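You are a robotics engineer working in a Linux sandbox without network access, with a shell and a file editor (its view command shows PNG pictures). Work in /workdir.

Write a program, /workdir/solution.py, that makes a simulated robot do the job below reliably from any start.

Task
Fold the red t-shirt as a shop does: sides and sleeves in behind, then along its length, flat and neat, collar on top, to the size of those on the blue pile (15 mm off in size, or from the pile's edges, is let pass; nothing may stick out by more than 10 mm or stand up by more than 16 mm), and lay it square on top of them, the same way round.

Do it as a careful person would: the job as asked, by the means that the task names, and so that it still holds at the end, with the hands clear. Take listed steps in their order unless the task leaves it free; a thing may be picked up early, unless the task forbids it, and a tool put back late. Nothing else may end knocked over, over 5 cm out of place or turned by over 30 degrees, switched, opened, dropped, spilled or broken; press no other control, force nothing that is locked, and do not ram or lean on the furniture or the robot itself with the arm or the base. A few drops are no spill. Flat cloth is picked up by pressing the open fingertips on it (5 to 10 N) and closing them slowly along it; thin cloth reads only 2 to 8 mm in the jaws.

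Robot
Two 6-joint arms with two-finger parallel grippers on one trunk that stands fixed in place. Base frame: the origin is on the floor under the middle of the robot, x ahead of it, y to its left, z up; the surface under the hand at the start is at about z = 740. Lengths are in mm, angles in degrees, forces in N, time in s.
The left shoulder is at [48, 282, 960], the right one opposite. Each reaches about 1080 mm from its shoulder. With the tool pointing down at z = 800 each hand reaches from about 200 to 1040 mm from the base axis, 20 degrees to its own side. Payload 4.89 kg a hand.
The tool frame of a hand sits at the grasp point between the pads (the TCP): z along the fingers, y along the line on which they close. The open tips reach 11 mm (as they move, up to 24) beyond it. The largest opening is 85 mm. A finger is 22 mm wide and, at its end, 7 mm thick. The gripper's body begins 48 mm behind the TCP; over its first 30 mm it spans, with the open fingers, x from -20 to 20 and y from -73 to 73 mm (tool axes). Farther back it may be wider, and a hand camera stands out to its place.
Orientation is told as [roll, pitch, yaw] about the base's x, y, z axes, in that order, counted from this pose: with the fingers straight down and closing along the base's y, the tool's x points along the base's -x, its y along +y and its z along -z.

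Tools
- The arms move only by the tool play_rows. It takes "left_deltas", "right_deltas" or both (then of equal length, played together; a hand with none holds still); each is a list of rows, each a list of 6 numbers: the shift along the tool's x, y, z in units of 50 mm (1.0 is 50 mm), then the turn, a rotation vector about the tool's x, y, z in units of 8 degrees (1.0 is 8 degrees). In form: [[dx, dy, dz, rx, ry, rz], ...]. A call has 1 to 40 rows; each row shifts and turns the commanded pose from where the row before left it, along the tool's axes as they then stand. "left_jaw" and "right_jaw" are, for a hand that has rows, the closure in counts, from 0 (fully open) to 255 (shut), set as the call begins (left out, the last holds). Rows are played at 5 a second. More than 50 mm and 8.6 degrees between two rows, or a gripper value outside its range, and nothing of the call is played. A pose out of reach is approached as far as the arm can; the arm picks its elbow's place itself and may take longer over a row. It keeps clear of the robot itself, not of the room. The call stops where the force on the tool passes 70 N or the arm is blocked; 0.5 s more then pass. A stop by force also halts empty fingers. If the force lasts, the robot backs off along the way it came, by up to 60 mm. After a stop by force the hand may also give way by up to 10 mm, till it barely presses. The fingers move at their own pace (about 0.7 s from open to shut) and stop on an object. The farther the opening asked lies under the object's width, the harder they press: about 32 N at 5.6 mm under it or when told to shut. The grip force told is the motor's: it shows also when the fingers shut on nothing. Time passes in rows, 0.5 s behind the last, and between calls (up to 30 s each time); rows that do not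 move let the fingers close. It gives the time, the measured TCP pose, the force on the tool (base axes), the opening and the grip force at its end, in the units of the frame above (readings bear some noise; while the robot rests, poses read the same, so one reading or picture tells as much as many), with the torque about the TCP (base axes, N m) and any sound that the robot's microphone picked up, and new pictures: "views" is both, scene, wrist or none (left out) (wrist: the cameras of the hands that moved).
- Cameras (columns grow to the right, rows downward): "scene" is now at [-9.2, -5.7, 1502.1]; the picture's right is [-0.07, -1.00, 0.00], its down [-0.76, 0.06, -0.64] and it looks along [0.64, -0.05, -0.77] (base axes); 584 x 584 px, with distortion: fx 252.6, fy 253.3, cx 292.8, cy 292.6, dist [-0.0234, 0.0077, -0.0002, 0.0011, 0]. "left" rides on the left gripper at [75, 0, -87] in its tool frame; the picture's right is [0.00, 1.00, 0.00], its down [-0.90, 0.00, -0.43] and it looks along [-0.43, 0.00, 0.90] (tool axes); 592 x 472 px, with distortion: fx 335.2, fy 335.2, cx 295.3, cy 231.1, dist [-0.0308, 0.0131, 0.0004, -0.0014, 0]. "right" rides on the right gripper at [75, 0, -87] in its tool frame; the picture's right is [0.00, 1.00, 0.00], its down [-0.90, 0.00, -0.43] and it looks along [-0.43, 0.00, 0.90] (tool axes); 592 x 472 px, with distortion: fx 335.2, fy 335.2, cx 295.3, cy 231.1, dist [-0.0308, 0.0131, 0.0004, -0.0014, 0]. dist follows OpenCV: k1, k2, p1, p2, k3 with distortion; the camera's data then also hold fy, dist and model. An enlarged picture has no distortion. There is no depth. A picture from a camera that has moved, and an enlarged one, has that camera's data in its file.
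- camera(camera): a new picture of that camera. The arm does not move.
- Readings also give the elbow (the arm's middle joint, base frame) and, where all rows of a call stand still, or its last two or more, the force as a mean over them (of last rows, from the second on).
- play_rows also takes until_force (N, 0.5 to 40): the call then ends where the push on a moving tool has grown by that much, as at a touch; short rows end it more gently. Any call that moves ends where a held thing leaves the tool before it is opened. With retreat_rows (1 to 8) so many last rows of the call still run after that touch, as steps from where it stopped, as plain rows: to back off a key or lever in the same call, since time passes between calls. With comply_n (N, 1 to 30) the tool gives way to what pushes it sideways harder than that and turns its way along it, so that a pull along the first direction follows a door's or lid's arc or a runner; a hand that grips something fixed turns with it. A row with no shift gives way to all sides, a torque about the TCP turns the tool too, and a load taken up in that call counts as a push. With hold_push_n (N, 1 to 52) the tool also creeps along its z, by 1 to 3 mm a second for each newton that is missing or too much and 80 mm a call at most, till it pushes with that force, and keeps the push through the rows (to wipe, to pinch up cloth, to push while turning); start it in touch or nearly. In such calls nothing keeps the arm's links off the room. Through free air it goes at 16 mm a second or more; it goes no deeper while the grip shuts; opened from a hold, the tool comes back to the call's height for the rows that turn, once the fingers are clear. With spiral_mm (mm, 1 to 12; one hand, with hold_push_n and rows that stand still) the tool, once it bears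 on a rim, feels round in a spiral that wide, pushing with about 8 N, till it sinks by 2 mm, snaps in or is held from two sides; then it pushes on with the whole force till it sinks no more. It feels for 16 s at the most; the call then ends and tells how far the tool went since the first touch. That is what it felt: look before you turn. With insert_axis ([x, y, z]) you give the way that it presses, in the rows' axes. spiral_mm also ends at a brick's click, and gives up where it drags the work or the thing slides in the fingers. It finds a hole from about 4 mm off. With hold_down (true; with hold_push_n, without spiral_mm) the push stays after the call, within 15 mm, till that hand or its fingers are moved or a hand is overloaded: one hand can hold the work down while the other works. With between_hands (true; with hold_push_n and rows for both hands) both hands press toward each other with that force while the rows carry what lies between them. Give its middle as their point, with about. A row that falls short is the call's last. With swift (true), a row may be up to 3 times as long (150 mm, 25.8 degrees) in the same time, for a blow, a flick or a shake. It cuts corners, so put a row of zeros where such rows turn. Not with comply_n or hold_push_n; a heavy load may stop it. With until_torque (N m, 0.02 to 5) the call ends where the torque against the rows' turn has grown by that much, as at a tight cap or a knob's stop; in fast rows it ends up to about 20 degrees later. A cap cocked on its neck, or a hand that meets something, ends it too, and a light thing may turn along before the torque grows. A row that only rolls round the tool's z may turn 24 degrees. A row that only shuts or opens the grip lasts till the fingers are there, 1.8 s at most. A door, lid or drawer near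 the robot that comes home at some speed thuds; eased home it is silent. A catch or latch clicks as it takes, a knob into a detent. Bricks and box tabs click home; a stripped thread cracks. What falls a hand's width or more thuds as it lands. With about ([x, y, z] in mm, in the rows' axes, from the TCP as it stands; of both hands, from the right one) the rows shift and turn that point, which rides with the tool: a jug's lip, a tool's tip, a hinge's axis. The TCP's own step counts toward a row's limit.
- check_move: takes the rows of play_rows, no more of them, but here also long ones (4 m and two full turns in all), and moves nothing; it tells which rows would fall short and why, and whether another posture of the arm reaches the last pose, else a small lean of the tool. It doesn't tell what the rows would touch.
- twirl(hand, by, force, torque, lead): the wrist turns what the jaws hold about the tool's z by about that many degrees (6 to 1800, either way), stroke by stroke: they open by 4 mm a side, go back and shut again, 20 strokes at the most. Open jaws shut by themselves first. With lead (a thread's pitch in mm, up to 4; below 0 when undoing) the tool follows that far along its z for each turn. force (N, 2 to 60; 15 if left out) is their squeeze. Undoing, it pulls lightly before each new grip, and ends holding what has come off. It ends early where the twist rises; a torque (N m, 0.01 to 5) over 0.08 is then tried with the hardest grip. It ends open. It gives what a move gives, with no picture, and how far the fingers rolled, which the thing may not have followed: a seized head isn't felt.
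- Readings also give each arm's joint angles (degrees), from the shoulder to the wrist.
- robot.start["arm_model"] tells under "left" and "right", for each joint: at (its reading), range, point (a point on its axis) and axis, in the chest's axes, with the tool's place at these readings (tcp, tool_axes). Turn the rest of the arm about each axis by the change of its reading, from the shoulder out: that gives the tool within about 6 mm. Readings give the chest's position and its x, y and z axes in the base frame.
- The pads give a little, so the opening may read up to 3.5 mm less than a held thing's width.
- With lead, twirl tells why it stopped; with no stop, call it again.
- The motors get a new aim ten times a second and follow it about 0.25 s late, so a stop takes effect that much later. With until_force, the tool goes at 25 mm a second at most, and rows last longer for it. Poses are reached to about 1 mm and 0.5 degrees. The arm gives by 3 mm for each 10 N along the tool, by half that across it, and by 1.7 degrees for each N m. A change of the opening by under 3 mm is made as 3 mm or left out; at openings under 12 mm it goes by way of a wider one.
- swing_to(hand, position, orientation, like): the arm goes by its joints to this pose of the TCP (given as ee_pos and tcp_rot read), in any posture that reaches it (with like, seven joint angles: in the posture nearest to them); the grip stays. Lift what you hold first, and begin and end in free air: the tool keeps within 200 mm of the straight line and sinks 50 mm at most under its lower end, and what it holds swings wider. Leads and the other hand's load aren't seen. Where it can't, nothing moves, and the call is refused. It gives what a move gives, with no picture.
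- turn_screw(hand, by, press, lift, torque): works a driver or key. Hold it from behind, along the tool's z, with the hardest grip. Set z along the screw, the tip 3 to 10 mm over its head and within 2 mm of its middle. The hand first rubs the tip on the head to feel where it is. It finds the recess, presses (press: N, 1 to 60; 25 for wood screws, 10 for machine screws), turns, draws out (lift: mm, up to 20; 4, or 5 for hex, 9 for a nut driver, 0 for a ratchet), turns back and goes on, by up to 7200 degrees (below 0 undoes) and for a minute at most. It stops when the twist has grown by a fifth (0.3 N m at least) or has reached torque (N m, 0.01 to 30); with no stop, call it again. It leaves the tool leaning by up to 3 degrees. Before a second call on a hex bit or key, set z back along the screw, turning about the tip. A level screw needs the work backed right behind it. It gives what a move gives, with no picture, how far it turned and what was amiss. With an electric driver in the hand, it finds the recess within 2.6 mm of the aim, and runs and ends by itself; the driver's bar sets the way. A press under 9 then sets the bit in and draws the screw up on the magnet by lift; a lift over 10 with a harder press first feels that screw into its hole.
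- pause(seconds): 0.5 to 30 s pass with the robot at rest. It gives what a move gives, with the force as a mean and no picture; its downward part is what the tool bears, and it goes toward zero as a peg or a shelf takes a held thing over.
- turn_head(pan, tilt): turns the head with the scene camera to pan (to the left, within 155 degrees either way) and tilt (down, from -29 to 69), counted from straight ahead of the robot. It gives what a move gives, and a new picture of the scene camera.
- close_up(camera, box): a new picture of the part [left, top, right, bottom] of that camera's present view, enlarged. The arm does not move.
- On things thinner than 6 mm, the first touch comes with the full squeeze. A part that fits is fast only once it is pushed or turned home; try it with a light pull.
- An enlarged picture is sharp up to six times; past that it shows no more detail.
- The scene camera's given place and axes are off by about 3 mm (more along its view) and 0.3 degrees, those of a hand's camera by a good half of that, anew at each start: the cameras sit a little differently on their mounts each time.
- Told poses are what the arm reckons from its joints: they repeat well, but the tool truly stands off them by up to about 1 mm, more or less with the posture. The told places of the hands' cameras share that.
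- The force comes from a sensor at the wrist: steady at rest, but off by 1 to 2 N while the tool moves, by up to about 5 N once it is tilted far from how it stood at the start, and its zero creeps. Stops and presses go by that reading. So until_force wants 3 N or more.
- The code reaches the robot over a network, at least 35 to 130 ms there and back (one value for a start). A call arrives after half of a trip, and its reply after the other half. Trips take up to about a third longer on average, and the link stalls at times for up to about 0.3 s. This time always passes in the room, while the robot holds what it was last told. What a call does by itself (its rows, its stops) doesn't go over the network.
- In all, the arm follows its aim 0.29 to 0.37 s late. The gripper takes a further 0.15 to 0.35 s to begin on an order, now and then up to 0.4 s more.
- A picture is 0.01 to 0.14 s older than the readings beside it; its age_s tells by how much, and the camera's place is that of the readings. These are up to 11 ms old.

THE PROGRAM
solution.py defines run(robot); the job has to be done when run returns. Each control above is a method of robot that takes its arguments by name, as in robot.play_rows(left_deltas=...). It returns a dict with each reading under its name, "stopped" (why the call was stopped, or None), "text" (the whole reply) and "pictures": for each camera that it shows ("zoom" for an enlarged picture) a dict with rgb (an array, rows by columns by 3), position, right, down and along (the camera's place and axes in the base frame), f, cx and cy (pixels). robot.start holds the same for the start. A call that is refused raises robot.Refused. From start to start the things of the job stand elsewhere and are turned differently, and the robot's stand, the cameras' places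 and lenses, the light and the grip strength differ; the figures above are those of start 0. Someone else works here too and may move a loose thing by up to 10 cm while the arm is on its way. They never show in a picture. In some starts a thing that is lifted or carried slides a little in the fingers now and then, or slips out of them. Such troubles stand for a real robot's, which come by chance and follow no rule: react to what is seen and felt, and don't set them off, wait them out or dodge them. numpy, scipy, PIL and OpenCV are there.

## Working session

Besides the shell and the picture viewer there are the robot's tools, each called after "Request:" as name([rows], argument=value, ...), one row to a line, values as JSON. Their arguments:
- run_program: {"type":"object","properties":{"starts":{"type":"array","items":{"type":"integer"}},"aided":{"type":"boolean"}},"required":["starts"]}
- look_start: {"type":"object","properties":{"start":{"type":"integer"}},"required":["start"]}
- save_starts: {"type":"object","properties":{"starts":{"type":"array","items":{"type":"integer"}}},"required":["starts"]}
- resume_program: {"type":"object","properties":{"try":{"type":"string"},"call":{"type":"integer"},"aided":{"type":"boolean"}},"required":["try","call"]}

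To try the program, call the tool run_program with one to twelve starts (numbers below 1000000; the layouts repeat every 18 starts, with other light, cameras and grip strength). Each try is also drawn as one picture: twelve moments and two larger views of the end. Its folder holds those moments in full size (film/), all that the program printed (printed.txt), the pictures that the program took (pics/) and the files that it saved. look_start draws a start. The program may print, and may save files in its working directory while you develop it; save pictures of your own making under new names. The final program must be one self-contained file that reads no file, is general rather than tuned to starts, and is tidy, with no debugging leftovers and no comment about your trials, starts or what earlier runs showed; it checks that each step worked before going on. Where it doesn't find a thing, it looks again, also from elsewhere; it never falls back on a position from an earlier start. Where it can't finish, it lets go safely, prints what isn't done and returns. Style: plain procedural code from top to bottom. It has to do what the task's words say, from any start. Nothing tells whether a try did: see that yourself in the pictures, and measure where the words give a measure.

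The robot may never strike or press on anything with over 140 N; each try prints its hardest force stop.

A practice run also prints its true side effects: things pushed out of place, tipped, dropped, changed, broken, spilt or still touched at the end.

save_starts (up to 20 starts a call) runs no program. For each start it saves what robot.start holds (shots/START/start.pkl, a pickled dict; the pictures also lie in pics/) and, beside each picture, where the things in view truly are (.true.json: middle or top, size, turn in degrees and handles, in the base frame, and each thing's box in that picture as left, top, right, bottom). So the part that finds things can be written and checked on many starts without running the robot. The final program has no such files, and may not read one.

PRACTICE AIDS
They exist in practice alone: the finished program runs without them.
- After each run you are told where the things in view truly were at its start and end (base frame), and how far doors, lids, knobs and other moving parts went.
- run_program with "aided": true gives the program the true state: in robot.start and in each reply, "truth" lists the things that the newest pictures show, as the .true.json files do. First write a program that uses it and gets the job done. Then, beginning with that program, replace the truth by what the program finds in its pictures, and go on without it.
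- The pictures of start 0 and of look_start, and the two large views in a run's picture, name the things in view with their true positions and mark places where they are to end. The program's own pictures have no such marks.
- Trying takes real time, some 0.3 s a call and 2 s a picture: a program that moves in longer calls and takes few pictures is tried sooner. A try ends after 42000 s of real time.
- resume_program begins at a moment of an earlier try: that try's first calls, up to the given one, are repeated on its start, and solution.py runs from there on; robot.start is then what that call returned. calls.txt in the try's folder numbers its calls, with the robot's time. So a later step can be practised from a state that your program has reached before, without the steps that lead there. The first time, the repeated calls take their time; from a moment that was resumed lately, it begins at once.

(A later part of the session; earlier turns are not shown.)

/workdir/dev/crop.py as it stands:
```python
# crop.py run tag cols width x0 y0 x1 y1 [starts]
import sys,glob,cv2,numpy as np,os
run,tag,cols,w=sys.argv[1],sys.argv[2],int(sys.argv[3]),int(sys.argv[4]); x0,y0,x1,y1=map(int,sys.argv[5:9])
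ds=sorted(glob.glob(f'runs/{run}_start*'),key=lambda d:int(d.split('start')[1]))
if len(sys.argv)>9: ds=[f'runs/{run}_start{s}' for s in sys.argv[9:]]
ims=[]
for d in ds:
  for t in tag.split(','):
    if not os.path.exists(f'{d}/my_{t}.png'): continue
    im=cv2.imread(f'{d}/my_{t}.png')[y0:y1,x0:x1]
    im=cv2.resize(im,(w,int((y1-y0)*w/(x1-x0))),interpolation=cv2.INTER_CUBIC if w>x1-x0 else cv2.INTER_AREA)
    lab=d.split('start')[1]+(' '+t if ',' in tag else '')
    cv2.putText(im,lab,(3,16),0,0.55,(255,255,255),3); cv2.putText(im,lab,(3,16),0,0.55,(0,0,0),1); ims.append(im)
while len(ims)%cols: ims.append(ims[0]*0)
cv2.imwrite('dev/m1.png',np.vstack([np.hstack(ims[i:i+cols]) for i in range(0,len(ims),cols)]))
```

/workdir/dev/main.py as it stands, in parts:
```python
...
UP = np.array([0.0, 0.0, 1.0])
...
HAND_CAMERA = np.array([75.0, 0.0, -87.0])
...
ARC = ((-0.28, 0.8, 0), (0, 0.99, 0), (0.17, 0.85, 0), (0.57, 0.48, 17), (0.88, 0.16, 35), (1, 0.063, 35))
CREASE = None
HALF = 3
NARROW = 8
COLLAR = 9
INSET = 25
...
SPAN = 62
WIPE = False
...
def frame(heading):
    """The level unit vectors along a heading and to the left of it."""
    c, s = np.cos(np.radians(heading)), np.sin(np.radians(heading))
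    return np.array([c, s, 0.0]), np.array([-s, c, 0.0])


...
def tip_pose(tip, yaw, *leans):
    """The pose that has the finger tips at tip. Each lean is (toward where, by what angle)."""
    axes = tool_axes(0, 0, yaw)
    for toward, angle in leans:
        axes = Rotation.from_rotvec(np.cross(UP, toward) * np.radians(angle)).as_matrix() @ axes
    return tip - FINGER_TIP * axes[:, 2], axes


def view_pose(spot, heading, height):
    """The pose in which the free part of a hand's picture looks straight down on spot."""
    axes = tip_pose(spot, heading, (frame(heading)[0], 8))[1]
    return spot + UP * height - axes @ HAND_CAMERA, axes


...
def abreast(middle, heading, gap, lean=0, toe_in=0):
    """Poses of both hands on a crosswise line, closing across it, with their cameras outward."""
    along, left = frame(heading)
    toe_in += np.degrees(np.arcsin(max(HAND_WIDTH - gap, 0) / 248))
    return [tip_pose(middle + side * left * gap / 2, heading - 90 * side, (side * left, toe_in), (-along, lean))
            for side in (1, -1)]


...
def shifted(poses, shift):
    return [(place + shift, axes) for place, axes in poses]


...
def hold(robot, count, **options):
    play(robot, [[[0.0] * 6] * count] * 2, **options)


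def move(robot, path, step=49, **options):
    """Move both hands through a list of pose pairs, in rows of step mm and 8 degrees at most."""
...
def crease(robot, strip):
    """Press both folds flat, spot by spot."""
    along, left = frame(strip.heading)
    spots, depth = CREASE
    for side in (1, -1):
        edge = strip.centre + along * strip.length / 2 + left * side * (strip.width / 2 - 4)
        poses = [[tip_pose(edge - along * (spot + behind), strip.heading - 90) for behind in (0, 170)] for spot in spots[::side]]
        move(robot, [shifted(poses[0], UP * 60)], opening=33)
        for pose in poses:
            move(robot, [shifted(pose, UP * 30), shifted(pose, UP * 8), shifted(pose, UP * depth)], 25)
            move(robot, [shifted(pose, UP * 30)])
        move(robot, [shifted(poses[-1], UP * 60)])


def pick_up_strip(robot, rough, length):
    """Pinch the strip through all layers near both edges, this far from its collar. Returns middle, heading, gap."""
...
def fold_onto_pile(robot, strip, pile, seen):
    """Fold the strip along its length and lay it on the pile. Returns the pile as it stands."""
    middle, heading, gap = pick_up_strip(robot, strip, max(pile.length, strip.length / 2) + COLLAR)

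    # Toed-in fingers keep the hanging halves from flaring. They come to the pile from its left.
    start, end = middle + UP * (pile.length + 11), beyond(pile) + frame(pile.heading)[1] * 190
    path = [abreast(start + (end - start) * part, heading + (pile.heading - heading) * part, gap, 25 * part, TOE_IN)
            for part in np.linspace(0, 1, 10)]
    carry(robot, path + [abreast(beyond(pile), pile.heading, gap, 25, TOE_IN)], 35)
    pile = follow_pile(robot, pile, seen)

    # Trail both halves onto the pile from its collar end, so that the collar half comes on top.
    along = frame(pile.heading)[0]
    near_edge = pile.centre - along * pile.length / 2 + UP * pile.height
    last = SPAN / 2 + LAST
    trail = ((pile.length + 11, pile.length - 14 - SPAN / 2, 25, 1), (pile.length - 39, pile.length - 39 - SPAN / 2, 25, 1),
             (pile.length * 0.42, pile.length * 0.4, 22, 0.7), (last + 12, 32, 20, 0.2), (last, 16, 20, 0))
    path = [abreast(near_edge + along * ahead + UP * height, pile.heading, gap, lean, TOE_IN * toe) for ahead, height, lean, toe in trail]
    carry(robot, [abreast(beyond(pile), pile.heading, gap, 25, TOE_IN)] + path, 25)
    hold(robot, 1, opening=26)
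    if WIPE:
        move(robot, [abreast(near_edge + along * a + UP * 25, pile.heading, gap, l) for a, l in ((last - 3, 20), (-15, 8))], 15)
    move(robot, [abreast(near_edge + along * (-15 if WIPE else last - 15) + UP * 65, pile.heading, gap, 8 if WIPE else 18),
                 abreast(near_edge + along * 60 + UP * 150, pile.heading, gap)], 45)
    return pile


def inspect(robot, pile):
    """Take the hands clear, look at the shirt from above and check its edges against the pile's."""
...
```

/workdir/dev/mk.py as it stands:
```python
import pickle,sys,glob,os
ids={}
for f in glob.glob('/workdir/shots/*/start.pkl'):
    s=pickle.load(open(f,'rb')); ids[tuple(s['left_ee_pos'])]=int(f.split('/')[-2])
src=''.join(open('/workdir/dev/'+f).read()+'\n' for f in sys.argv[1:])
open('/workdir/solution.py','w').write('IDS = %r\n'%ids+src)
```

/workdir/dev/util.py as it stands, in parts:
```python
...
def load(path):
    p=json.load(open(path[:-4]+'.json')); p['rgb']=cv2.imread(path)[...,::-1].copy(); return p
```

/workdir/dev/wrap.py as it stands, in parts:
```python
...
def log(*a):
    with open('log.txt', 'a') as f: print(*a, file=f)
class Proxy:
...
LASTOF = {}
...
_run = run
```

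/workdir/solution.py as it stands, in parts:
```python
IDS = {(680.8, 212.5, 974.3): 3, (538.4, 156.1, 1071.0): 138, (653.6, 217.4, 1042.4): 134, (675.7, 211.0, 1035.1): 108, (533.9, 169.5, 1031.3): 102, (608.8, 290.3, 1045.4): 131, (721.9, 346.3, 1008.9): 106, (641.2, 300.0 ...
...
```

```bash
cd /workdir; python3 dev/hmap.py 010 inspect1_right side_right; for s in 124 125 131; do grep "measurepile" runs/010_start$s/log.txt | grep -v TRUTH | cut -c100-250; done; python3 - <<'E'
import json,glob
for d in sorted(glob.glob('runs/010_start*')):
    print(d[-3:],[json.load(open(f'{d}/my_measurepile{k}_right.json'))['age_s'] for k in (1,2)],[l.strip() for l in open(d+'/log.txt') if l.startswith('HEIGHT')])
E
```

```text
o85.3 | r [564.3, -223.8, 1074.0] [-0.1, 8.0, -3.4] F[-1.3, 0.3, -0.4] o85.3
 o85.3 | r [557.2, -353.3, 1072.6] [0.2, 8.0, -2.9] F[-0.3, 0.5, -0.1] o85.3
85.2 | r [662.9, -159.2, 1073.1] [-0.2, 7.9, 4.4] F[0.0, 0.0, -0.1] o85.2
85.2 | r [674.2, -290.4, 1072.9] [0.1, 7.9, 4.4] F[-0.1, -0.2, -0.3] o85.2
85.3 | r [586.5, -222.7, 1073.7] [0.3, 7.9, 0.0] F[-0.1, 1.1, -0.4] o85.3
o85.3 | r [585.2, -352.7, 1073.1] [-0.2, 8.0, -0.5] F[-0.5, 1.0, 0.0] o85.3
124 [0.028, 0.04] ['HEIGHT 39']
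125 [0.023, 0.033] ['HEIGHT 33']
126 [0.052, 0.051] ['HEIGHT 34']
127 [0.023, 0.028] ['HEIGHT 36']
128 [0.022, 0.027] ['HEIGHT 40']
129 [0.041, 0.027] ['HEIGHT 35']
130 [0.106, 0.104] ['HEIGHT 34']
131 [0.136, 0.124] ['HEIGHT 41']
132 [0.043, 0.03] ['HEIGHT 35']
133 [0.036, 0.04] ['HEIGHT 35']
134 [0.079, 0.094] ['HEIGHT 35']
135 [0.098, 0.082] ['HEIGHT 38']
```

View /workdir/dev/t.png

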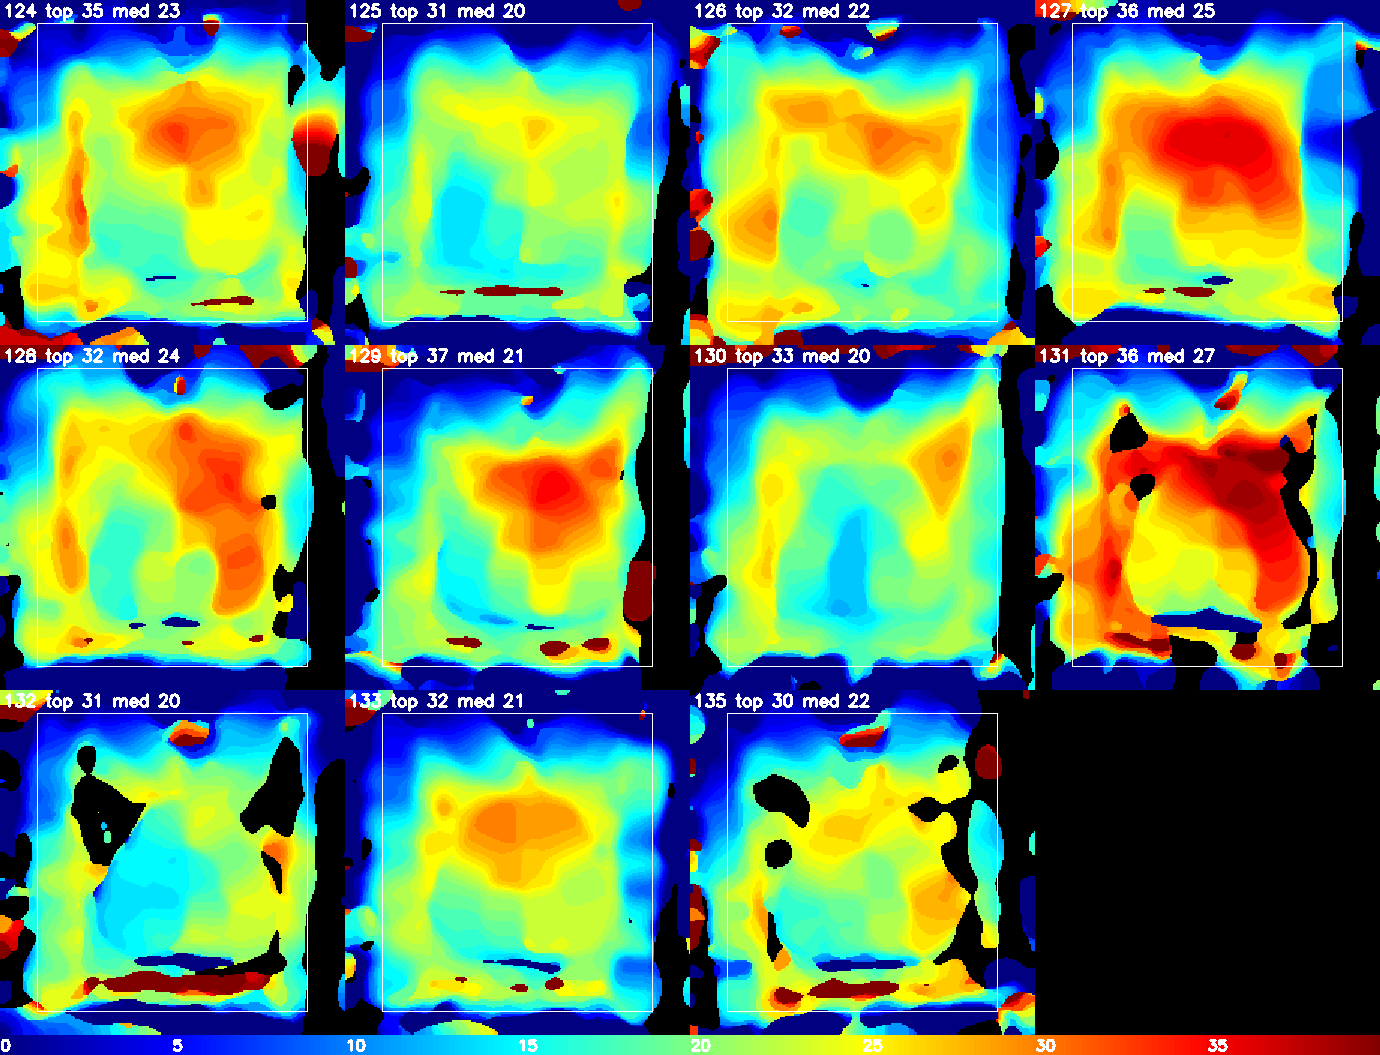

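```bash
cd /workdir; cut -c1-110 runs/010_start127/calls.txt | sed -n 17,32p; grep -n " t=" runs/010_start127/log.txt | cut -c1-150 | sed -n 18,24p; nproc; sed -n '/^def beyond/,/^def inspect/p' dev/main.py | head -5
```

```text
17 41.1 s play_rows
18 43.2 s play_rows
19 44.5 s play_rows
20 46.1 s play_rows
21 49.3 s play_rows
22 50.5 s play_rows
23 55.3 s play_rows
24 55.4 s camera
25 59.2 s play_rows
26 60.6 s play_rows
27 62.2 s play_rows
28 63.8 s play_rows
29 68.0 s play_rows
30 70.5 s play_rows
60:pinch          t=46.1 real=1062 stop=None l [598.3, 125.1, 762.4] [0.2, -3.1, -25.3] F[-0.6, 1.9, 7.1] o63.2 | r [697.3, 78.3, 762.5] [0.0, -2.6, 1
61:pinch          t=49.3 real=1239 stop=None l [598.6, 124.6, 769.2] [0.1, -3.3, -25.3] F[1.6, 1.4, 6.8] o7.8 | r [697.3, 78.4, 768.3] [-0.4, -2.7, 15
62:pinch          t=50.5 real=1303 stop=None l [598.0, 125.5, 815.6] [-0.1, -2.8, -25.3] F[0.7, -0.3, -0.5] o7.1 | r [697.2, 77.6, 814.1] [0.1, -3.3, 
65:foldontopile   t=55.3 real=1525 stop=None l [704.4, -150.0, 981.0] [26.5, -18.9, -93.3] F[0.6, -2.0, 0.9] o6.8 | r [718.1, -271.2, 981.0] [-26.4, -
72:foldontopile   t=59.2 real=1727 stop=None l [512.8, -174.9, 818.5] [20.1, -2.6, -85.3] F[0.8, -0.2, 1.1] o7.1 | r [524.0, -285.2, 820.8] [-20.1, -2
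73:foldontopile   t=60.6 real=1784 stop=None l [512.8, -174.9, 818.5] [20.1, -2.6, -85.3] F[0.4, 0.2, 0.9] o26.0 | r [524.0, -285.0, 820.5] [-20.1, -2
74:foldontopile   t=62.2 real=1832 stop=None l [475.3, -179.7, 829.7] [8.0, -3.2, -84.6] F[1.4, 0.0, 0.0] o26.0 | r [486.3, -289.0, 829.0] [-8.0, -3.0
2
def beyond(pile):
    """Where the fingers are when the halves hang just over the pile's collar end."""
    return pile.centre + frame(pile.heading)[0] * (pile.length / 2 + 22) + UP * (pile.height + pile.length + COLLAR - SPAN / 2)
```

```bash
cd /workdir; python3 dev/crop.py 010 measurestrip1_left,measurestrip2_left,measurestrip1_right,measurestrip2_right 4 400 130 0 460 290 135 133
```

```text
(no output)
```

View /workdir/dev/m1.png

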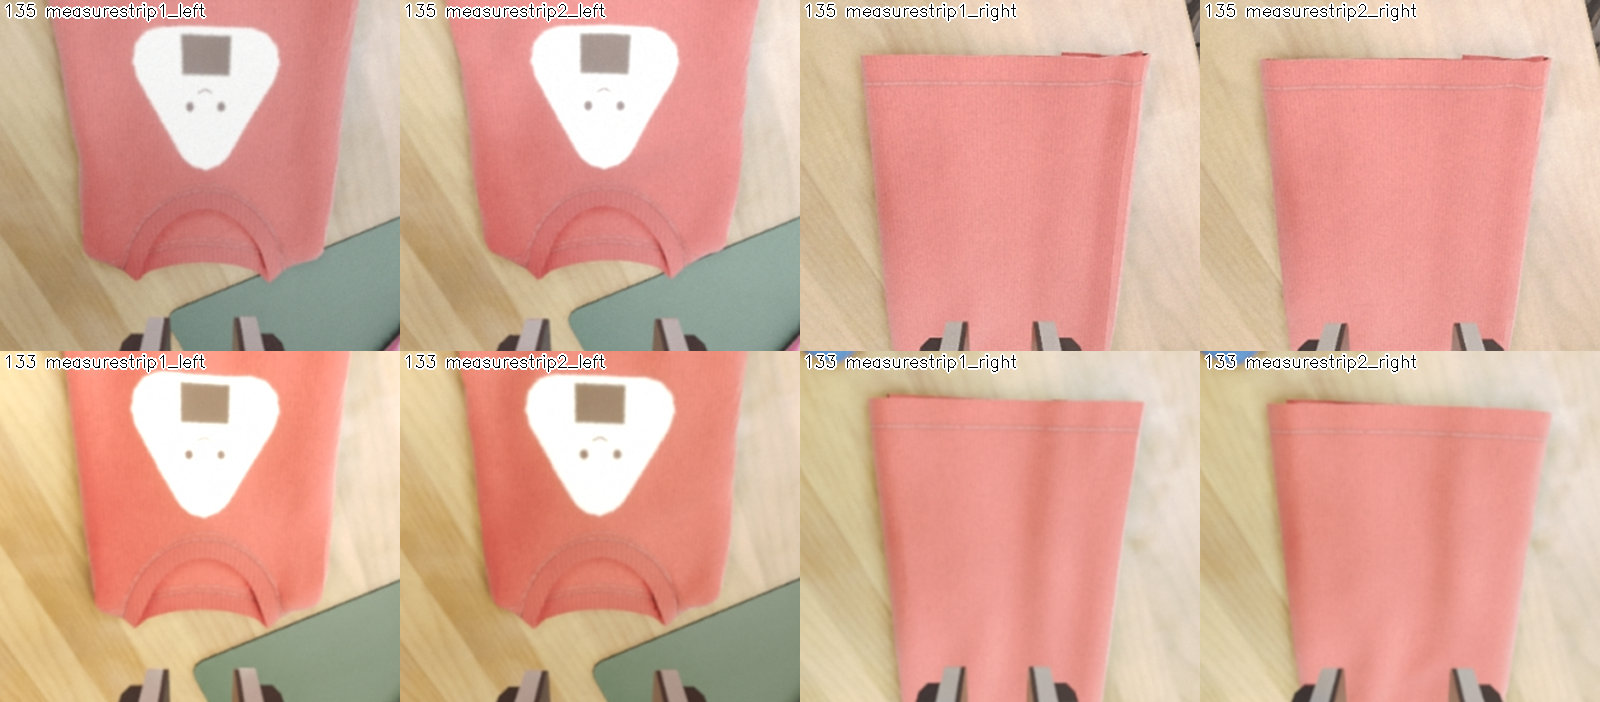

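```bash
cd /workdir; python3 - <<'E'
s=open('dev/main.py').read()
def rep(a,b):
    global s
    assert s.count(a)==1,(a,s.count(a))
    s=s.replace(a,b)
rep('''            move(robot, [shifted(pose, UP * 30)])
''','''            try:
                move(robot, [shifted(pose, UP * 30)])
            except Trouble:
                pass
''')
rep("HALF = 3\n","HALF = 3\nDRAG = 0\n")
rep("(pile.length / 2 + 22)","(pile.length / 2 + 22 + DRAG)")
rep('''    trail = ((pile.length + 11, pile.length - 14 - SPAN / 2, 25, 1), (pile.length - 39, pile.length - 39 - SPAN / 2, 25, 1),
             (pile.length * 0.42, pile.length * 0.4, 22, 0.7), (last + 12, 32, 20, 0.2), (last, 16, 20, 0))''',
'''    trail = ((pile.length + 11 + DRAG, pile.length - 14 - SPAN / 2, 25, 1), (pile.length - 39 + DRAG, pile.length - 39 - SPAN / 2, 25, 1),
             (pile.length * 0.42 + DRAG, pile.length * 0.4, 22, 0.7), (last + 12 + DRAG, 32, 20, 0.2), (last, 16, 20, 0))''')
open('dev/main.py','w').write(s)
E
cat > dev/v11.py <<'E'
ARCS = dict(A=((-0.28,0.8,0),(0,0.92,0),(0.175,0.785,0),(0.58,0.436,17),(0.872,0.145,35),(1,0.064,35)), D=ARC)
S4 = ((45, 67, 125, 147), -2)
# crease, drag, toe
VAR = {124: (1,0,16), 125: (0,25,16), 126: (0,0,12), 127: (1,0,16), 128: (1,25,12), 129: (1,25,16), 130: (0,0,16), 131: (1,0,12),
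       132: (0,25,12), 133: (0,0,16), 134: (1,25,16), 135: (0,25,16)}
_height_of = height_of
def height_of(box, pictures):
    z = _height_of(box, pictures); log('HEIGHT', z); return 38
def side_view(robot, pile, tag):
    A, B = frame(pile.heading); P = pile.centre + UP * pile.height
    R = tip_pose(P, pile.heading - 90, (B, 45))[1]
    robot.tag = tag
    move(robot, [[(P + B * 330 + UP * 150 - R @ HAND_CAMERA, R), view_pose(pile.centre - B * 80, pile.heading, pile.height + 400)]], views='wrist')
    robot.tag = None
def pats(robot, pile):
    A, B = frame(pile.heading); P = pile.centre + UP * pile.height
    a, b = abreast(P + UP * 150, pile.heading, 136)
    move(robot, [[(a[0] + B * 150, a[1]), b], [a, b]], opening=50)
    for k, (at, gap) in enumerate(((35, 70), (15, 140), (-35, 140))):
        move(robot, [abreast(P + A * at + UP * h, pile.heading, gap, 0, 3) for h in (60, 8)])
        hold(robot, 2, hold_push_n=12)
        try: move(robot, [abreast(P + A * at + UP * 50, pile.heading, gap, 0, 3)])
        except Trouble: pass
        robot.tag = 'pat%d' % k
        move(robot, [abreast(P + A * at + UP * 100, pile.heading, 136)], views='both')
        robot.tag = None
    move(robot, [abreast(P + UP * 150, pile.heading, 136)])
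    try: inspect(robot, pile)
    except Trouble: pass
    side_view(robot, pile, 'side2')
def run(robot):
    global ARC, CREASE, HALF, SPAN, INSET, TOE_IN, WIPE, NARROW, DRAG
    sid = IDS[tuple(robot.start['left_ee_pos'])]
    crease, DRAG, TOE_IN = VAR.get(sid, VAR[124]); ARC = ARCS['A']; HALF = 5; WIPE = True; SPAN = 58; INSET = 32
    CREASE = S4 if crease else None; NARROW = 7 if CREASE else 5
    log('variant', sid, str(VAR.get(sid)).replace(' ', '').replace("'", ''))
    robot = Proxy(robot)
    _run(robot)
    try:
        if 'inspect' in robot.count:
            side_view(robot, LASTOF['follow_pile'], 'side'); pats(robot, LASTOF['follow_pile'])
    except Exception as e: log('dev', e)
E
python3 dev/mk.py main.py wrap.py v11.py; python3 dev/fake.py 124 125 126 127 128 129 130 131 132 133 134 135 | grep -v Done; grep "^dev" /tmp/fake/log.txt
```

```text
124 calls 67 time 101 []
125 calls 46 time 75 []
126 calls 46 time 75 []
127 calls 67 time 99 []
128 calls 67 time 100 []
129 calls 67 time 100 []
130 calls 46 time 76 []
131 calls 67 time 100 []
132 calls 46 time 75 []
133 calls 46 time 75 []
134 calls 67 time 99 []
135 calls 46 time 77 []
```

Request:
run_program(starts=[124,125,126,127,128,129,130,131,132,133,134,135], aided=true)

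```text
start 124: the program ran to its end; ended at 123 s after 67 calls; force stops 0; side effects: none; picture: runs/011_start124/film.png
truly, at the start (base frame, mm): red t-shirt middle [615.0, -15.0, 742.0], its own corners (two of the hem, then the upper outer ends) [[410.0, 136.0, 742.0], [410.0, -166.0, 743.0], [716.0, -245.0, 743.0], [716.0, 215.0, 743.0]], the middle of its top edge [795.0, -15.0, 742.0], 100% lying open; folded blue t-shirt middle [500.0, -292.0, 770.0], turned -93.0 degrees; folded blue t-shirt middle [505.0, -287.0, 750.0], turned -96.0 degrees; yellow knob middle [582.0, -485.0, 755.0], turned -90.0 degrees; green knob middle [644.0, -485.0, 755.0], turned -90.0 degrees; pink knob middle [520.0, -485.0, 755.0], turned -90.0 degrees; pink napkin middle [517.0, 420.0, 746.0], its own corners [[403.0, 511.0, 744.0], [416.0, 267.0, 753.0], [519.0, 494.0, 745.0], [652.0, 526.0, 744.0]], 66% lying open; thumb nut middle [715.0, -485.0, 749.0], turned -90.0 degrees; thumb nut middle [777.0, -485.0, 749.0], turned -90.0 degrees; heart ring middle [525.0, -595.0, 758.0], turned -78.0 degrees
truly, at the end (base frame, mm): red t-shirt middle [490.0, -295.0, 791.0], its own corners (two of the hem, then the upper outer ends) [[578.0, -273.0, 791.0], [565.0, -324.0, 788.0], [538.0, -280.0, 793.0], [525.0, -333.0, 797.0]], the middle of its top edge [592.0, -304.0, 782.0], 30% lying open; folded blue t-shirt middle [499.0, -293.0, 770.0], turned -93.0 degrees; folded blue t-shirt middle [505.0, -287.0, 750.0], turned -96.0 degrees; yellow knob middle [582.0, -485.0, 755.0], turned -90.0 degrees; pink knob middle [520.0, -485.0, 755.0], turned -90.0 degrees; green knob middle [644.0, -485.0, 755.0], turned -90.0 degrees; thumb nut middle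 [715.0, -485.0, 749.0], turned -90.0 degrees; heart ring middle [525.0, -595.0, 758.0], turned -78.0 degrees; thumb nut middle [777.0, -485.0, 749.0], turned -90.0 degrees; triangle ring middle [529.0, -681.0, 758.0], turned -99.0 degrees
Done: the shirt lies folded, 200 x 177 mm on a pile of 200 x 181 mm, its edges within 2 mm.
Done: the shirt lies folded, 202 x 178 mm on a pile of 200 x 181 mm, its edges within 3 mm.

start 125: the program ran to its end; ended at 95 s after 46 calls; force stops 0; side effects: none; picture: runs/011_start125/film.png
truly, at the start (base frame, mm): red t-shirt middle [715.0, 35.0, 742.0], its own corners (two of the hem, then the upper outer ends) [[510.0, 186.0, 742.0], [510.0, -115.0, 743.0], [816.0, -195.0, 743.0], [816.0, 266.0, 743.0]], the middle of its top edge [895.0, 35.0, 742.0], 100% lying open; folded blue t-shirt middle [613.0, -231.0, 770.0], turned -86.0 degrees; folded blue t-shirt middle [619.0, -224.0, 750.0], turned -89.0 degrees; yellow knob middle [682.0, -435.0, 755.0], turned -90.0 degrees; pink knob middle [620.0, -435.0, 755.0], turned -90.0 degrees; green knob middle [744.0, -435.0, 755.0], turned -90.0 degrees; thumb nut middle [815.0, -435.0, 749.0], turned -90.0 degrees; heart ring middle [625.0, -545.0, 758.0], turned -78.0 degrees; thumb nut middle [877.0, -435.0, 749.0], turned -90.0 degrees; pink napkin middle [617.0, 470.0, 746.0], its own corners [[503.0, 561.0, 744.0], [516.0, 318.0, 753.0], [619.0, 544.0, 745.0], [752.0, 576.0, 744.0]], 66% lying open; triangle ring middle [629.0, -630.0, 758.0], turned -99.0 degrees; onigiri press base middle [750.0, -630.0, 797.0], turned -90.0 degrees; napkin tray middle [900.0, 480.0, 749.0], turned -90.0 degrees
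truly, at the end (base frame, mm): red t-shirt middle [610.0, -233.0, 791.0], its own corners (two of the hem, then the upper outer ends) [[696.0, -186.0, 789.0], [684.0, -254.0, 796.0], [669.0, -229.0, 790.0], [654.0, -251.0, 799.0]], the middle of its top edge [709.0, -227.0, 782.0], 31% lying open; folded blue t-shirt middle [613.0, -231.0, 770.0], turned -86.0 degrees; folded blue t-shirt middle [618.0, -224.0, 750.0], turned -89.0 degrees; yellow knob middle [682.0, -435.0, 755.0], turned -90.0 degrees; pink knob middle [620.0, -435.0, 755.0], turned -90.0 degrees; green knob middle [744.0, -435.0, 755.0], turned -90.0 degrees; thumb nut middle [815.0, -435.0, 749.0], turned -90.0 degrees; thumb nut middle [877.0, -435.0, 749.0], turned -90.0 degrees; heart ring middle [625.0, -545.0, 758.0], turned -78.0 degrees
Done: the shirt lies folded, 197 x 188 mm on a pile of 197 x 177 mm, its edges within 7 mm.
Done: the shirt lies folded, 197 x 188 mm on a pile of 197 x 177 mm, its edges within 7 mm.

start 126: the program ran to its end; ended at 97 s after 46 calls; force stops 0; side effects: none; picture: runs/011_start126/film.png
truly, at the start (base frame, mm): red t-shirt middle [615.0, -65.0, 742.0], its own corners (two of the hem, then the upper outer ends) [[410.0, 86.0, 742.0], [410.0, -216.0, 743.0], [716.0, -295.0, 743.0], [716.0, 165.0, 743.0]], the middle of its top edge [795.0, -65.0, 742.0], 100% lying open; folded blue t-shirt middle [503.0, -330.0, 770.0], turned -92.0 degrees; folded blue t-shirt middle [509.0, -324.0, 750.0], turned -95.0 degrees; pink napkin middle [517.0, 370.0, 746.0], its own corners [[403.0, 461.0, 744.0], [416.0, 217.0, 753.0], [519.0, 444.0, 745.0], [652.0, 476.0, 744.0]], 66% lying open; napkin tray middle [800.0, 380.0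, 749.0], turned -90.0 degrees; yellow knob middle [582.0, -535.0, 755.0], turned -90.0 degrees; pink knob middle [520.0, -535.0, 755.0], turned -90.0 degrees; green knob middle [644.0, -535.0, 755.0], turned -90.0 degrees; thumb nut middle [715.0, -535.0, 749.0], turned -90.0 degrees; blue cup lid middle [770.0, 540.0, 755.0], turned -90.0 degrees
truly, at the end (base frame, mm): red t-shirt middle [498.0, -331.0, 791.0], its own corners (two of the hem, then the upper outer ends) [[588.0, -290.0, 787.0], [567.0, -369.0, 791.0], [554.0, -339.0, 794.0], [541.0, -343.0, 799.0]], the middle of its top edge [598.0, -334.0, 782.0], 31% lying open; folded blue t-shirt middle [503.0, -330.0, 770.0], turned -92.0 degrees; folded blue t-shirt middle [509.0, -325.0, 750.0], turned -95.0 degrees; yellow knob middle [582.0, -535.0, 755.0], turned -90.0 degrees; pink knob middle [520.0, -535.0, 755.0], turned -90.0 degrees; green knob middle [644.0, -535.0, 755.0], turned -90.0 degrees; thumb nut middle [715.0, -535.0, 749.0], turned -90.0 degrees; heart ring middle [525.0, -645.0, 758.0], turned -78.0 degrees; thumb nut middle [777.0, -535.0, 749.0], turned -90.0 degrees
Done: the shirt lies folded, 200 x 192 mm on a pile of 199 x 181 mm, its edges within 9 mm.
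Done: the shirt lies folded, 202 x 191 mm on a pile of 199 x 181 mm, its edges within 8 mm.

start 127: the program ran to its end; ended at 130 s after 67 calls; force stops 0; side effects: none; picture: runs/011_start127/film.png
truly, at the start (base frame, mm): red t-shirt middle [715.0, 35.0, 742.0], its own corners (two of the hem, then the upper outer ends) [[510.0, 186.0, 742.0], [510.0, -116.0, 743.0], [816.0, -195.0, 743.0], [816.0, 265.0, 743.0]], the middle of its top edge [895.0, 35.0, 742.0], 100% lying open; pink napkin middle [617.0, 470.0, 746.0], its own corners [[503.0, 561.0, 744.0], [516.0, 317.0, 753.0], [619.0, 544.0, 745.0], [752.0, 576.0, 744.0]], 66% lying open; folded blue t-shirt middle [599.0, -223.0, 770.0], turned -84.0 degrees; folded blue t-shirt middle [604.0, -216.0, 750.0], turned -87.0 degrees; napkin tray middle [900.0, 480.0, 749.0], turned -90.0 degrees; pink knob middle [620.0, -435.0, 755.0], turned -90.0 degrees; yellow knob middle [682.0, -435.0, 755.0], turned -90.0 degrees; green knob middle [744.0, -435.0, 755.0], turned -90.0 degrees
truly, at the end (base frame, mm): red t-shirt middle [594.0, -224.0, 792.0], its own corners (two of the hem, then the upper outer ends) [[678.0, -170.0, 790.0], [668.0, -249.0, 792.0], [646.0, -226.0, 796.0], [637.0, -228.0, 804.0]], the middle of its top edge [693.0, -214.0, 782.0], 31% lying open; folded blue t-shirt middle [599.0, -223.0, 770.0], turned -84.0 degrees; folded blue t-shirt middle [604.0, -216.0, 750.0], turned -87.0 degrees; yellow knob middle [682.0, -435.0, 755.0], turned -90.0 degrees; pink knob middle [620.0, -435.0, 755.0], turned -90.0 degrees; green knob middle [744.0, -435.0, 755.0], turned -90.0 degrees; thumb nut middle [815.0, -435.0, 749.0], turned -90.0 degrees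; heart ring middle [625.0, -545.0, 758.0], turned -78.0 degrees; thumb nut middle [877.0, -435.0, 749.0], turned -90.0 degrees
Done: the shirt lies folded, 198 x 193 mm on a pile of 200 x 180 mm, its edges within 7 mm.
Done: the shirt lies folded, 202 x 192 mm on a pile of 200 x 180 mm, its edges within 8 mm.

start 128: the program ran to its end; ended at 135 s after 69 calls; force stops 0; side effects: none; picture: runs/011_start128/film.png
truly, at the start (base frame, mm): red t-shirt middle [715.0, -15.0, 742.0], its own corners (two of the hem, then the upper outer ends) [[510.0, 136.0, 742.0], [510.0, -166.0, 743.0], [816.0, -245.0, 743.0], [816.0, 215.0, 743.0]], the middle of its top edge [895.0, -15.0, 742.0], 100% lying open; folded blue t-shirt middle [588.0, -289.0, 770.0], turned -88.0 degrees; folded blue t-shirt middle [594.0, -283.0, 750.0], turned -91.0 degrees; pink napkin middle [617.0, 420.0, 746.0], its own corners [[503.0, 511.0, 744.0], [516.0, 267.0, 753.0], [619.0, 494.0, 745.0], [752.0, 526.0, 744.0]], 66% lying open
truly, at the end (base frame, mm): red t-shirt middle [585.0, -290.0, 791.0], its own corners (two of the hem, then the upper outer ends) [[668.0, -227.0, 788.0], [671.0, -326.0, 788.0], [649.0, -281.0, 786.0], [629.0, -309.0, 792.0]], the middle of its top edge [684.0, -291.0, 782.0], 31% lying open; folded blue t-shirt middle [588.0, -289.0, 770.0], turned -88.0 degrees; folded blue t-shirt middle [593.0, -283.0, 750.0], turned -91.0 degrees; yellow knob middle [682.0, -485.0, 755.0], turned -90.0 degrees; pink knob middle [620.0, -485.0, 755.0], turned -90.0 degrees; green knob middle [744.0, -485.0, 755.0], turned -90.0 degrees; thumb nut middle [815.0, -485.0, 749.0], turned -90.0 degrees; heart ring middle [625.0,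 -595.0, 758.0], turned -78.0 degrees; thumb nut middle [877.0, -485.0, 749.0], turned -90.0 degrees
Not done: the shirt does not lie folded square on the pile, as the shirt lies 201 x 196 mm on a pile of 200 x 181 mm, with an edge 8 mm off

start 129: the program ran to its end; ended at 128 s after 67 calls; force stops 0; side effects: none; picture: runs/011_start129/film.png
truly, at the start (base frame, mm): red t-shirt middle [615.0, -65.0, 742.0], its own corners (two of the hem, then the upper outer ends) [[410.0, 86.0, 742.0], [410.0, -215.0, 743.0], [716.0, -295.0, 743.0], [716.0, 166.0, 743.0]], the middle of its top edge [795.0, -65.0, 742.0], 100% lying open; folded blue t-shirt middle [497.0, -349.0, 770.0], turned -86.0 degrees; folded blue t-shirt middle [503.0, -342.0, 750.0], turned -88.0 degrees; pink napkin middle [517.0, 370.0, 746.0], its own corners [[403.0, 461.0, 744.0], [416.0, 218.0, 753.0], [519.0, 444.0, 745.0], [652.0, 476.0, 744.0]], 66% lying open; green knob middle [644.0, -535.0, 755.0], turned -90.0 degrees; yellow knob middle [582.0, -535.0, 755.0], turned -90.0 degrees; thumb nut middle [715.0, -535.0, 749.0], turned -90.0 degrees; pink knob middle [520.0, -535.0, 755.0], turned -90.0 degrees; thumb nut middle [777.0, -535.0, 749.0], turned -90.0 degrees; napkin tray middle [800.0, 380.0, 749.0], turned -90.0 degrees; heart ring middle [525.0, -645.0, 758.0], turned -78.0 degrees
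truly, at the end (base frame, mm): red t-shirt middle [488.0, -354.0, 791.0], its own corners (two of the hem, then the upper outer ends) [[573.0, -291.0, 786.0], [566.0, -368.0, 790.0], [535.0, -340.0, 787.0], [537.0, -367.0, 800.0]], the middle of its top edge [591.0, -355.0, 782.0], 30% lying open; folded blue t-shirt middle [497.0, -349.0, 770.0], turned -86.0 degrees; folded blue t-shirt middle [503.0, -343.0, 750.0], turned -88.0 degrees; yellow knob middle [582.0, -535.0, 755.0], turned -90.0 degrees; pink knob middle [520.0, -535.0, 755.0], turned -90.0 degrees; green knob middle [644.0, -535.0, 755.0], turned -90.0 degrees; thumb nut middle [715.0, -535.0, 749.0], turned -90.0 degrees; heart ring middle [525.0, -645.0, 758.0], turned -78.0 degrees; thumb nut middle [777.0, -535.0, 749.0], turned -90.0 degrees; triangle ring middle [529.0, -730.0, 758.0], turned -99.0 degrees
Done: the shirt lies folded, 203 x 191 mm on a pile of 199 x 179 mm, its edges within 14 mm.
Done: the shirt lies folded, 203 x 188 mm on a pile of 199 x 179 mm, its edges within 14 mm.

start 130: the program ran to its end; ended at 93 s after 46 calls; force stops 0; side effects: none; picture: runs/011_start130/film.png
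truly, at the start (base frame, mm): red t-shirt middle [665.0, 35.0, 742.0], its own corners (two of the hem, then the upper outer ends) [[460.0, 186.0, 742.0], [460.0, -115.0, 743.0], [766.0, -195.0, 743.0], [766.0, 266.0, 743.0]], the middle of its top edge [845.0, 35.0, 742.0], 100% lying open; green knob middle [694.0, -435.0, 755.0], turned -90.0 degrees; yellow knob middle [632.0, -435.0, 755.0], turned -90.0 degrees; folded blue t-shirt middle [536.0, -236.0, 770.0], turned -89.0 degrees; thumb nut middle [765.0, -435.0, 749.0], turned -90.0 degrees; pink knob middle [570.0, -435.0, 755.0], turned -90.0 degrees; folded blue t-shirt middle [541.0, -229.0, 750.0], turned -91.0 degrees; thumb nut middle [827.0, -435.0, 749.0], turned -90.0 degrees; heart ring middle [575.0, -545.0, 758.0], turned -78.0 degrees; pink napkin middle [567.0, 470.0, 746.0], its own corners [[453.0, 561.0, 744.0], [466.0, 318.0, 753.0], [569.0, 544.0, 745.0], [702.0, 576.0, 744.0]], 66% lying open; onigiri press base middle [700.0, -630.0, 797.0], turned -90.0 degrees; triangle ring middle [579.0, -630.0, 758.0], turned -99.0 degrees; mould plate middle [815.0, -630.0, 748.0], turned -88.0 degrees
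truly, at the end (base frame, mm): red t-shirt middle [530.0, -238.0, 792.0], its own corners (two of the hem, then the upper outer ends) [[617.0, -194.0, 786.0], [604.0, -259.0, 791.0], [578.0, -220.0, 789.0], [573.0, -265.0, 796.0]], the middle of its top edge [632.0, -237.0, 782.0], 31% lying open; folded blue t-shirt middle [536.0, -236.0, 770.0], turned -89.0 degrees; folded blue t-shirt middle [541.0, -230.0, 750.0], turned -91.0 degrees; pink knob middle [570.0, -435.0, 755.0], turned -90.0 degrees; yellow knob middle [632.0, -435.0, 755.0], turned -90.0 degrees; green knob middle [694.0, -435.0, 755.0], turned -90.0 degrees; thumb nut middle [765.0, -435.0, 749.0], turned -90.0 degrees; heart ring middle [575.0, -545.0, 758.0], turned -78.0 degrees; thumb nut middle [827.0, -435.0, 749.0], turned -90.0 degrees
Done: the shirt lies folded, 200 x 189 mm on a pile of 199 x 178 mm, its edges within 9 mm.
Done: the shirt lies folded, 200 x 188 mm on a pile of 199 x 178 mm, its edges within 9 mm.

start 131: the program ran to its end; ended at 126 s after 67 calls; force stops 0; side effects: none; picture: runs/011_start131/film.png
truly, at the start (base frame, mm): red t-shirt middle [665.0, -15.0, 742.0], its own corners (two of the hem, then the upper outer ends) [[460.0, 136.0, 742.0], [460.0, -165.0, 743.0], [766.0, -245.0, 743.0], [766.0, 216.0, 743.0]], the middle of its top edge [845.0, -15.0, 742.0], 100% lying open; folded blue t-shirt middle [531.0, -291.0, 770.0], turned -90.0 degrees; folded blue t-shirt middle [537.0, -285.0, 750.0], turned -93.0 degrees; yellow knob middle [632.0, -485.0, 755.0], turned -90.0 degrees; green knob middle [694.0, -485.0, 755.0], turned -90.0 degrees; pink knob middle [570.0, -485.0, 755.0], turned -90.0 degrees; pink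 napkin middle [567.0, 420.0, 746.0], its own corners [[453.0, 511.0, 744.0], [466.0, 268.0, 753.0], [569.0, 494.0, 745.0], [702.0, 526.0, 744.0]], 66% lying open; thumb nut middle [765.0, -485.0, 749.0], turned -90.0 degrees; thumb nut middle [827.0, -485.0, 749.0], turned -90.0 degrees; heart ring middle [575.0, -595.0, 758.0], turned -78.0 degrees; napkin tray middle [850.0, 430.0, 749.0], turned -90.0 degrees
truly, at the end (base frame, mm): red t-shirt middle [523.0, -294.0, 792.0], its own corners (two of the hem, then the upper outer ends) [[608.0, -226.0, 786.0], [596.0, -333.0, 790.0], [580.0, -295.0, 791.0], [567.0, -314.0, 797.0]], the middle of its top edge [625.0, -296.0, 782.0], 31% lying open; folded blue t-shirt middle [531.0, -291.0, 770.0], turned -90.0 degrees; folded blue t-shirt middle [537.0, -285.0, 750.0], turned -93.0 degrees; pink knob middle [570.0, -485.0, 755.0], turned -90.0 degrees; yellow knob middle [632.0, -485.0, 755.0], turned -90.0 degrees; green knob middle [694.0, -485.0, 755.0], turned -90.0 degrees; thumb nut middle [765.0, -485.0, 749.0], turned -90.0 degrees; heart ring middle [575.0, -595.0, 758.0], turned -78.0 degrees; thumb nut middle [827.0, -485.0, 749.0], turned -90.0 degrees
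Done: the shirt lies folded, 205 x 193 mm on a pile of 200 x 182 mm, its edges within 7 mm.
Done: the shirt lies folded, 206 x 194 mm on a pile of 200 x 182 mm, its edges within 7 mm.

start 132: the program ran to its end; ended at 98 s after 46 calls; force stops 0; side effects: none; picture: runs/011_start132/film.png
truly, at the start (base frame, mm): red t-shirt middle [665.0, -65.0, 742.0], its own corners (two of the hem, then the upper outer ends) [[460.0, 86.0, 742.0], [460.0, -215.0, 743.0], [766.0, -295.0, 743.0], [766.0, 166.0, 743.0]], the middle of its top edge [845.0, -65.0, 742.0], 100% lying open; folded blue t-shirt middle [555.0, -337.0, 770.0], turned -86.0 degrees; folded blue t-shirt middle [560.0, -331.0, 750.0], turned -88.0 degrees; yellow knob middle [632.0, -535.0, 755.0], turned -90.0 degrees; green knob middle [694.0, -535.0, 755.0], turned -90.0 degrees; pink knob middle [570.0, -535.0, 755.0], turned -90.0 degrees; thumb nut middle [765.0, -535.0, 749.0], turned -90.0 degrees; thumb nut middle [827.0, -535.0, 749.0], turned -90.0 degrees; pink napkin middle [567.0, 370.0, 746.0], its own corners [[453.0, 461.0, 744.0], [466.0, 218.0, 753.0], [569.0, 444.0, 745.0], [702.0, 476.0, 744.0]], 66% lying open; heart ring middle [575.0, -645.0, 758.0], turned -78.0 degrees
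truly, at the end (base frame, mm): red t-shirt middle [551.0, -341.0, 791.0], its own corners (two of the hem, then the upper outer ends) [[633.0, -275.0, 789.0], [633.0, -369.0, 791.0], [614.0, -349.0, 795.0], [601.0, -351.0, 798.0]], the middle of its top edge [650.0, -336.0, 782.0], 32% lying open; folded blue t-shirt middle [554.0, -337.0, 770.0], turned -86.0 degrees; folded blue t-shirt middle [560.0, -331.0, 750.0], turned -88.0 degrees; yellow knob middle [632.0, -535.0, 755.0], turned -90.0 degrees; pink knob middle [570.0, -535.0, 755.0], turned -90.0 degrees; green knob middle [694.0, -535.0, 755.0], turned -90.0 degrees; thumb nut middle [765.0, -535.0, 749.0], turned -90.0 degrees; heart ring middle [575.0, -645.0, 758.0], turned -78.0 degrees; thumb nut middle [827.0, -535.0, 749.0], turned -90.0 degrees
Done: the shirt lies folded, 199 x 193 mm on a pile of 199 x 179 mm, its edges within 7 mm.
Done: the shirt lies folded, 199 x 194 mm on a pile of 199 x 179 mm, its edges within 9 mm.

start 133: the program ran to its end; ended at 97 s after 46 calls; force stops 0; side effects: none; picture: runs/011_start133/film.png
truly, at the start (base frame, mm): red t-shirt middle [715.0, 35.0, 742.0], its own corners (two of the hem, then the upper outer ends) [[510.0, 186.0, 742.0], [510.0, -116.0, 743.0], [816.0, -195.0, 743.0], [816.0, 265.0, 743.0]], the middle of its top edge [895.0, 35.0, 742.0], 100% lying open; folded blue t-shirt middle [605.0, -235.0, 770.0], turned -85.0 degrees; folded blue t-shirt middle [611.0, -229.0, 750.0], turned -88.0 degrees; pink napkin middle [617.0, 470.0, 746.0], its own corners [[503.0, 561.0, 744.0], [516.0, 317.0, 753.0], [619.0, 544.0, 745.0], [752.0, 576.0, 744.0]], 66% lying open; pink knob middle [620.0, -435.0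, 755.0], turned -90.0 degrees; yellow knob middle [682.0, -435.0, 755.0], turned -90.0 degrees
truly, at the end (base frame, mm): red t-shirt middle [599.0, -239.0, 792.0], its own corners (two of the hem, then the upper outer ends) [[672.0, -197.0, 791.0], [676.0, -256.0, 791.0], [647.0, -219.0, 789.0], [648.0, -256.0, 802.0]], the middle of its top edge [701.0, -236.0, 782.0], 31% lying open; folded blue t-shirt middle [605.0, -236.0, 770.0], turned -85.0 degrees; folded blue t-shirt middle [610.0, -229.0, 750.0], turned -88.0 degrees; yellow knob middle [682.0, -435.0, 755.0], turned -90.0 degrees; pink knob middle [620.0, -435.0, 755.0], turned -90.0 degrees; green knob middle [744.0, -435.0, 755.0], turned -90.0 degrees; thumb nut middle [815.0, -435.0, 749.0], turned -90.0 degrees; heart ring middle [625.0, -545.0, 758.0], turned -78.0 degrees; thumb nut middle [877.0, -435.0, 749.0], turned -90.0 degrees
Done: the shirt lies folded, 201 x 187 mm on a pile of 199 x 179 mm, its edges within 7 mm.
Done: the shirt lies folded, 202 x 188 mm on a pile of 199 x 179 mm, its edges within 9 mm.

start 134: the program ran to its end; ended at 122 s after 67 calls; force stops 0; side effects: none; picture: runs/011_start134/film.png
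truly, at the start (base frame, mm): red t-shirt middle [715.0, -15.0, 742.0], its own corners (two of the hem, then the upper outer ends) [[510.0, 136.0, 742.0], [510.0, -166.0, 743.0], [816.0, -245.0, 743.0], [816.0, 215.0, 743.0]], the middle of its top edge [895.0, -15.0, 742.0], 100% lying open; folded blue t-shirt middle [599.0, -283.0, 770.0], turned -86.0 degrees; folded blue t-shirt middle [604.0, -277.0, 750.0], turned -89.0 degrees; pink napkin middle [617.0, 420.0, 746.0], its own corners [[503.0, 511.0, 744.0], [516.0, 267.0, 753.0], [619.0, 494.0, 745.0], [752.0, 526.0, 744.0]], 66% lying open; pink knob middle [620.0, -485.0, 755.0], turned -90.0 degrees; yellow knob middle [682.0, -485.0, 755.0], turned -90.0 degrees; green knob middle [744.0, -485.0, 755.0], turned -90.0 degrees; napkin tray middle [900.0, 430.0, 749.0], turned -90.0 degrees; thumb nut middle [815.0, -485.0, 749.0], turned -90.0 degrees
truly, at the end (base frame, mm): red t-shirt middle [593.0, -287.0, 791.0], its own corners (two of the hem, then the upper outer ends) [[677.0, -236.0, 786.0], [667.0, -302.0, 791.0], [647.0, -270.0, 795.0], [639.0, -308.0, 798.0]], the middle of its top edge [696.0, -281.0, 782.0], 30% lying open; folded blue t-shirt middle [598.0, -283.0, 770.0], turned -86.0 degrees; folded blue t-shirt middle [604.0, -277.0, 750.0], turned -89.0 degrees; yellow knob middle [682.0, -485.0, 755.0], turned -90.0 degrees; pink knob middle [620.0, -485.0, 755.0], turned -90.0 degrees; green knob middle [744.0, -485.0, 755.0], turned -90.0 degrees; thumb nut middle [815.0, -485.0, 749.0], turned -90.0 degrees; heart ring middle [625.0, -595.0, 758.0], turned -78.0 degrees; thumb nut middle [877.0, -485.0, 749.0], turned -90.0 degrees
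Done: the shirt lies folded, 204 x 188 mm on a pile of 200 x 179 mm, its edges within 6 mm.
Done: the shirt lies folded, 205 x 188 mm on a pile of 200 x 179 mm, its edges within 7 mm.

start 135: the program ran to its end; ended at 64 s after 29 calls; force stops 0; side effects: none; picture: runs/011_start135/film.png
truly, at the start (base frame, mm): red t-shirt middle [615.0, -65.0, 742.0], its own corners (two of the hem, then the upper outer ends) [[410.0, 86.0, 742.0], [410.0, -216.0, 743.0], [716.0, -295.0, 743.0], [716.0, 165.0, 743.0]], the middle of its top edge [795.0, -65.0, 742.0], 100% lying open; folded blue t-shirt middle [498.0, -340.0, 770.0], turned -98.0 degrees; folded blue t-shirt middle [504.0, -335.0, 750.0], turned -100.0 degrees; pink napkin middle [517.0, 370.0, 746.0], its own corners [[403.0, 461.0, 744.0], [416.0, 217.0, 753.0], [519.0, 444.0, 745.0], [652.0, 476.0, 744.0]], 66% lying open; yellow knob middle [582.0, -535.0, 755.0], turned -90.0 degrees; pink knob middle [520.0, -535.0, 755.0], turned -90.0 degrees; green knob middle [644.0, -535.0, 755.0], turned -90.0 degrees; thumb nut middle [715.0, -535.0, 749.0], turned -90.0 degrees; napkin tray middle [800.0, 380.0, 749.0], turned -90.0 degrees; thumb nut middle [777.0, -535.0, 749.0], turned -90.0 degrees; heart ring middle [525.0, -645.0, 758.0], turned -78.0 degrees
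truly, at the end (base frame, mm): red t-shirt middle [491.0, -341.0, 794.0], its own corners (two of the hem, then the upper outer ends) [[583.0, -310.0, 790.0], [556.0, -367.0, 801.0], [547.0, -341.0, 791.0], [535.0, -350.0, 801.0]], the middle of its top edge [587.0, -356.0, 783.0], 30% lying open; folded blue t-shirt middle [498.0, -340.0, 770.0], turned -98.0 degrees; folded blue t-shirt middle [504.0, -335.0, 750.0], turned -100.0 degrees; pink knob middle [520.0, -535.0, 755.0], turned -90.0 degrees; yellow knob middle [582.0, -535.0, 755.0], turned -90.0 degrees; green knob middle [644.0, -535.0, 755.0], turned -90.0 degrees; thumb nut middle [715.0, -535.0, 749.0], turned -90.0 degrees; thumb nut middle [777.0, -535.0, 749.0], turned -90.0 degrees
Not done: the shirt does not lie folded square on the pile, as the left hand fell short of its goal
```

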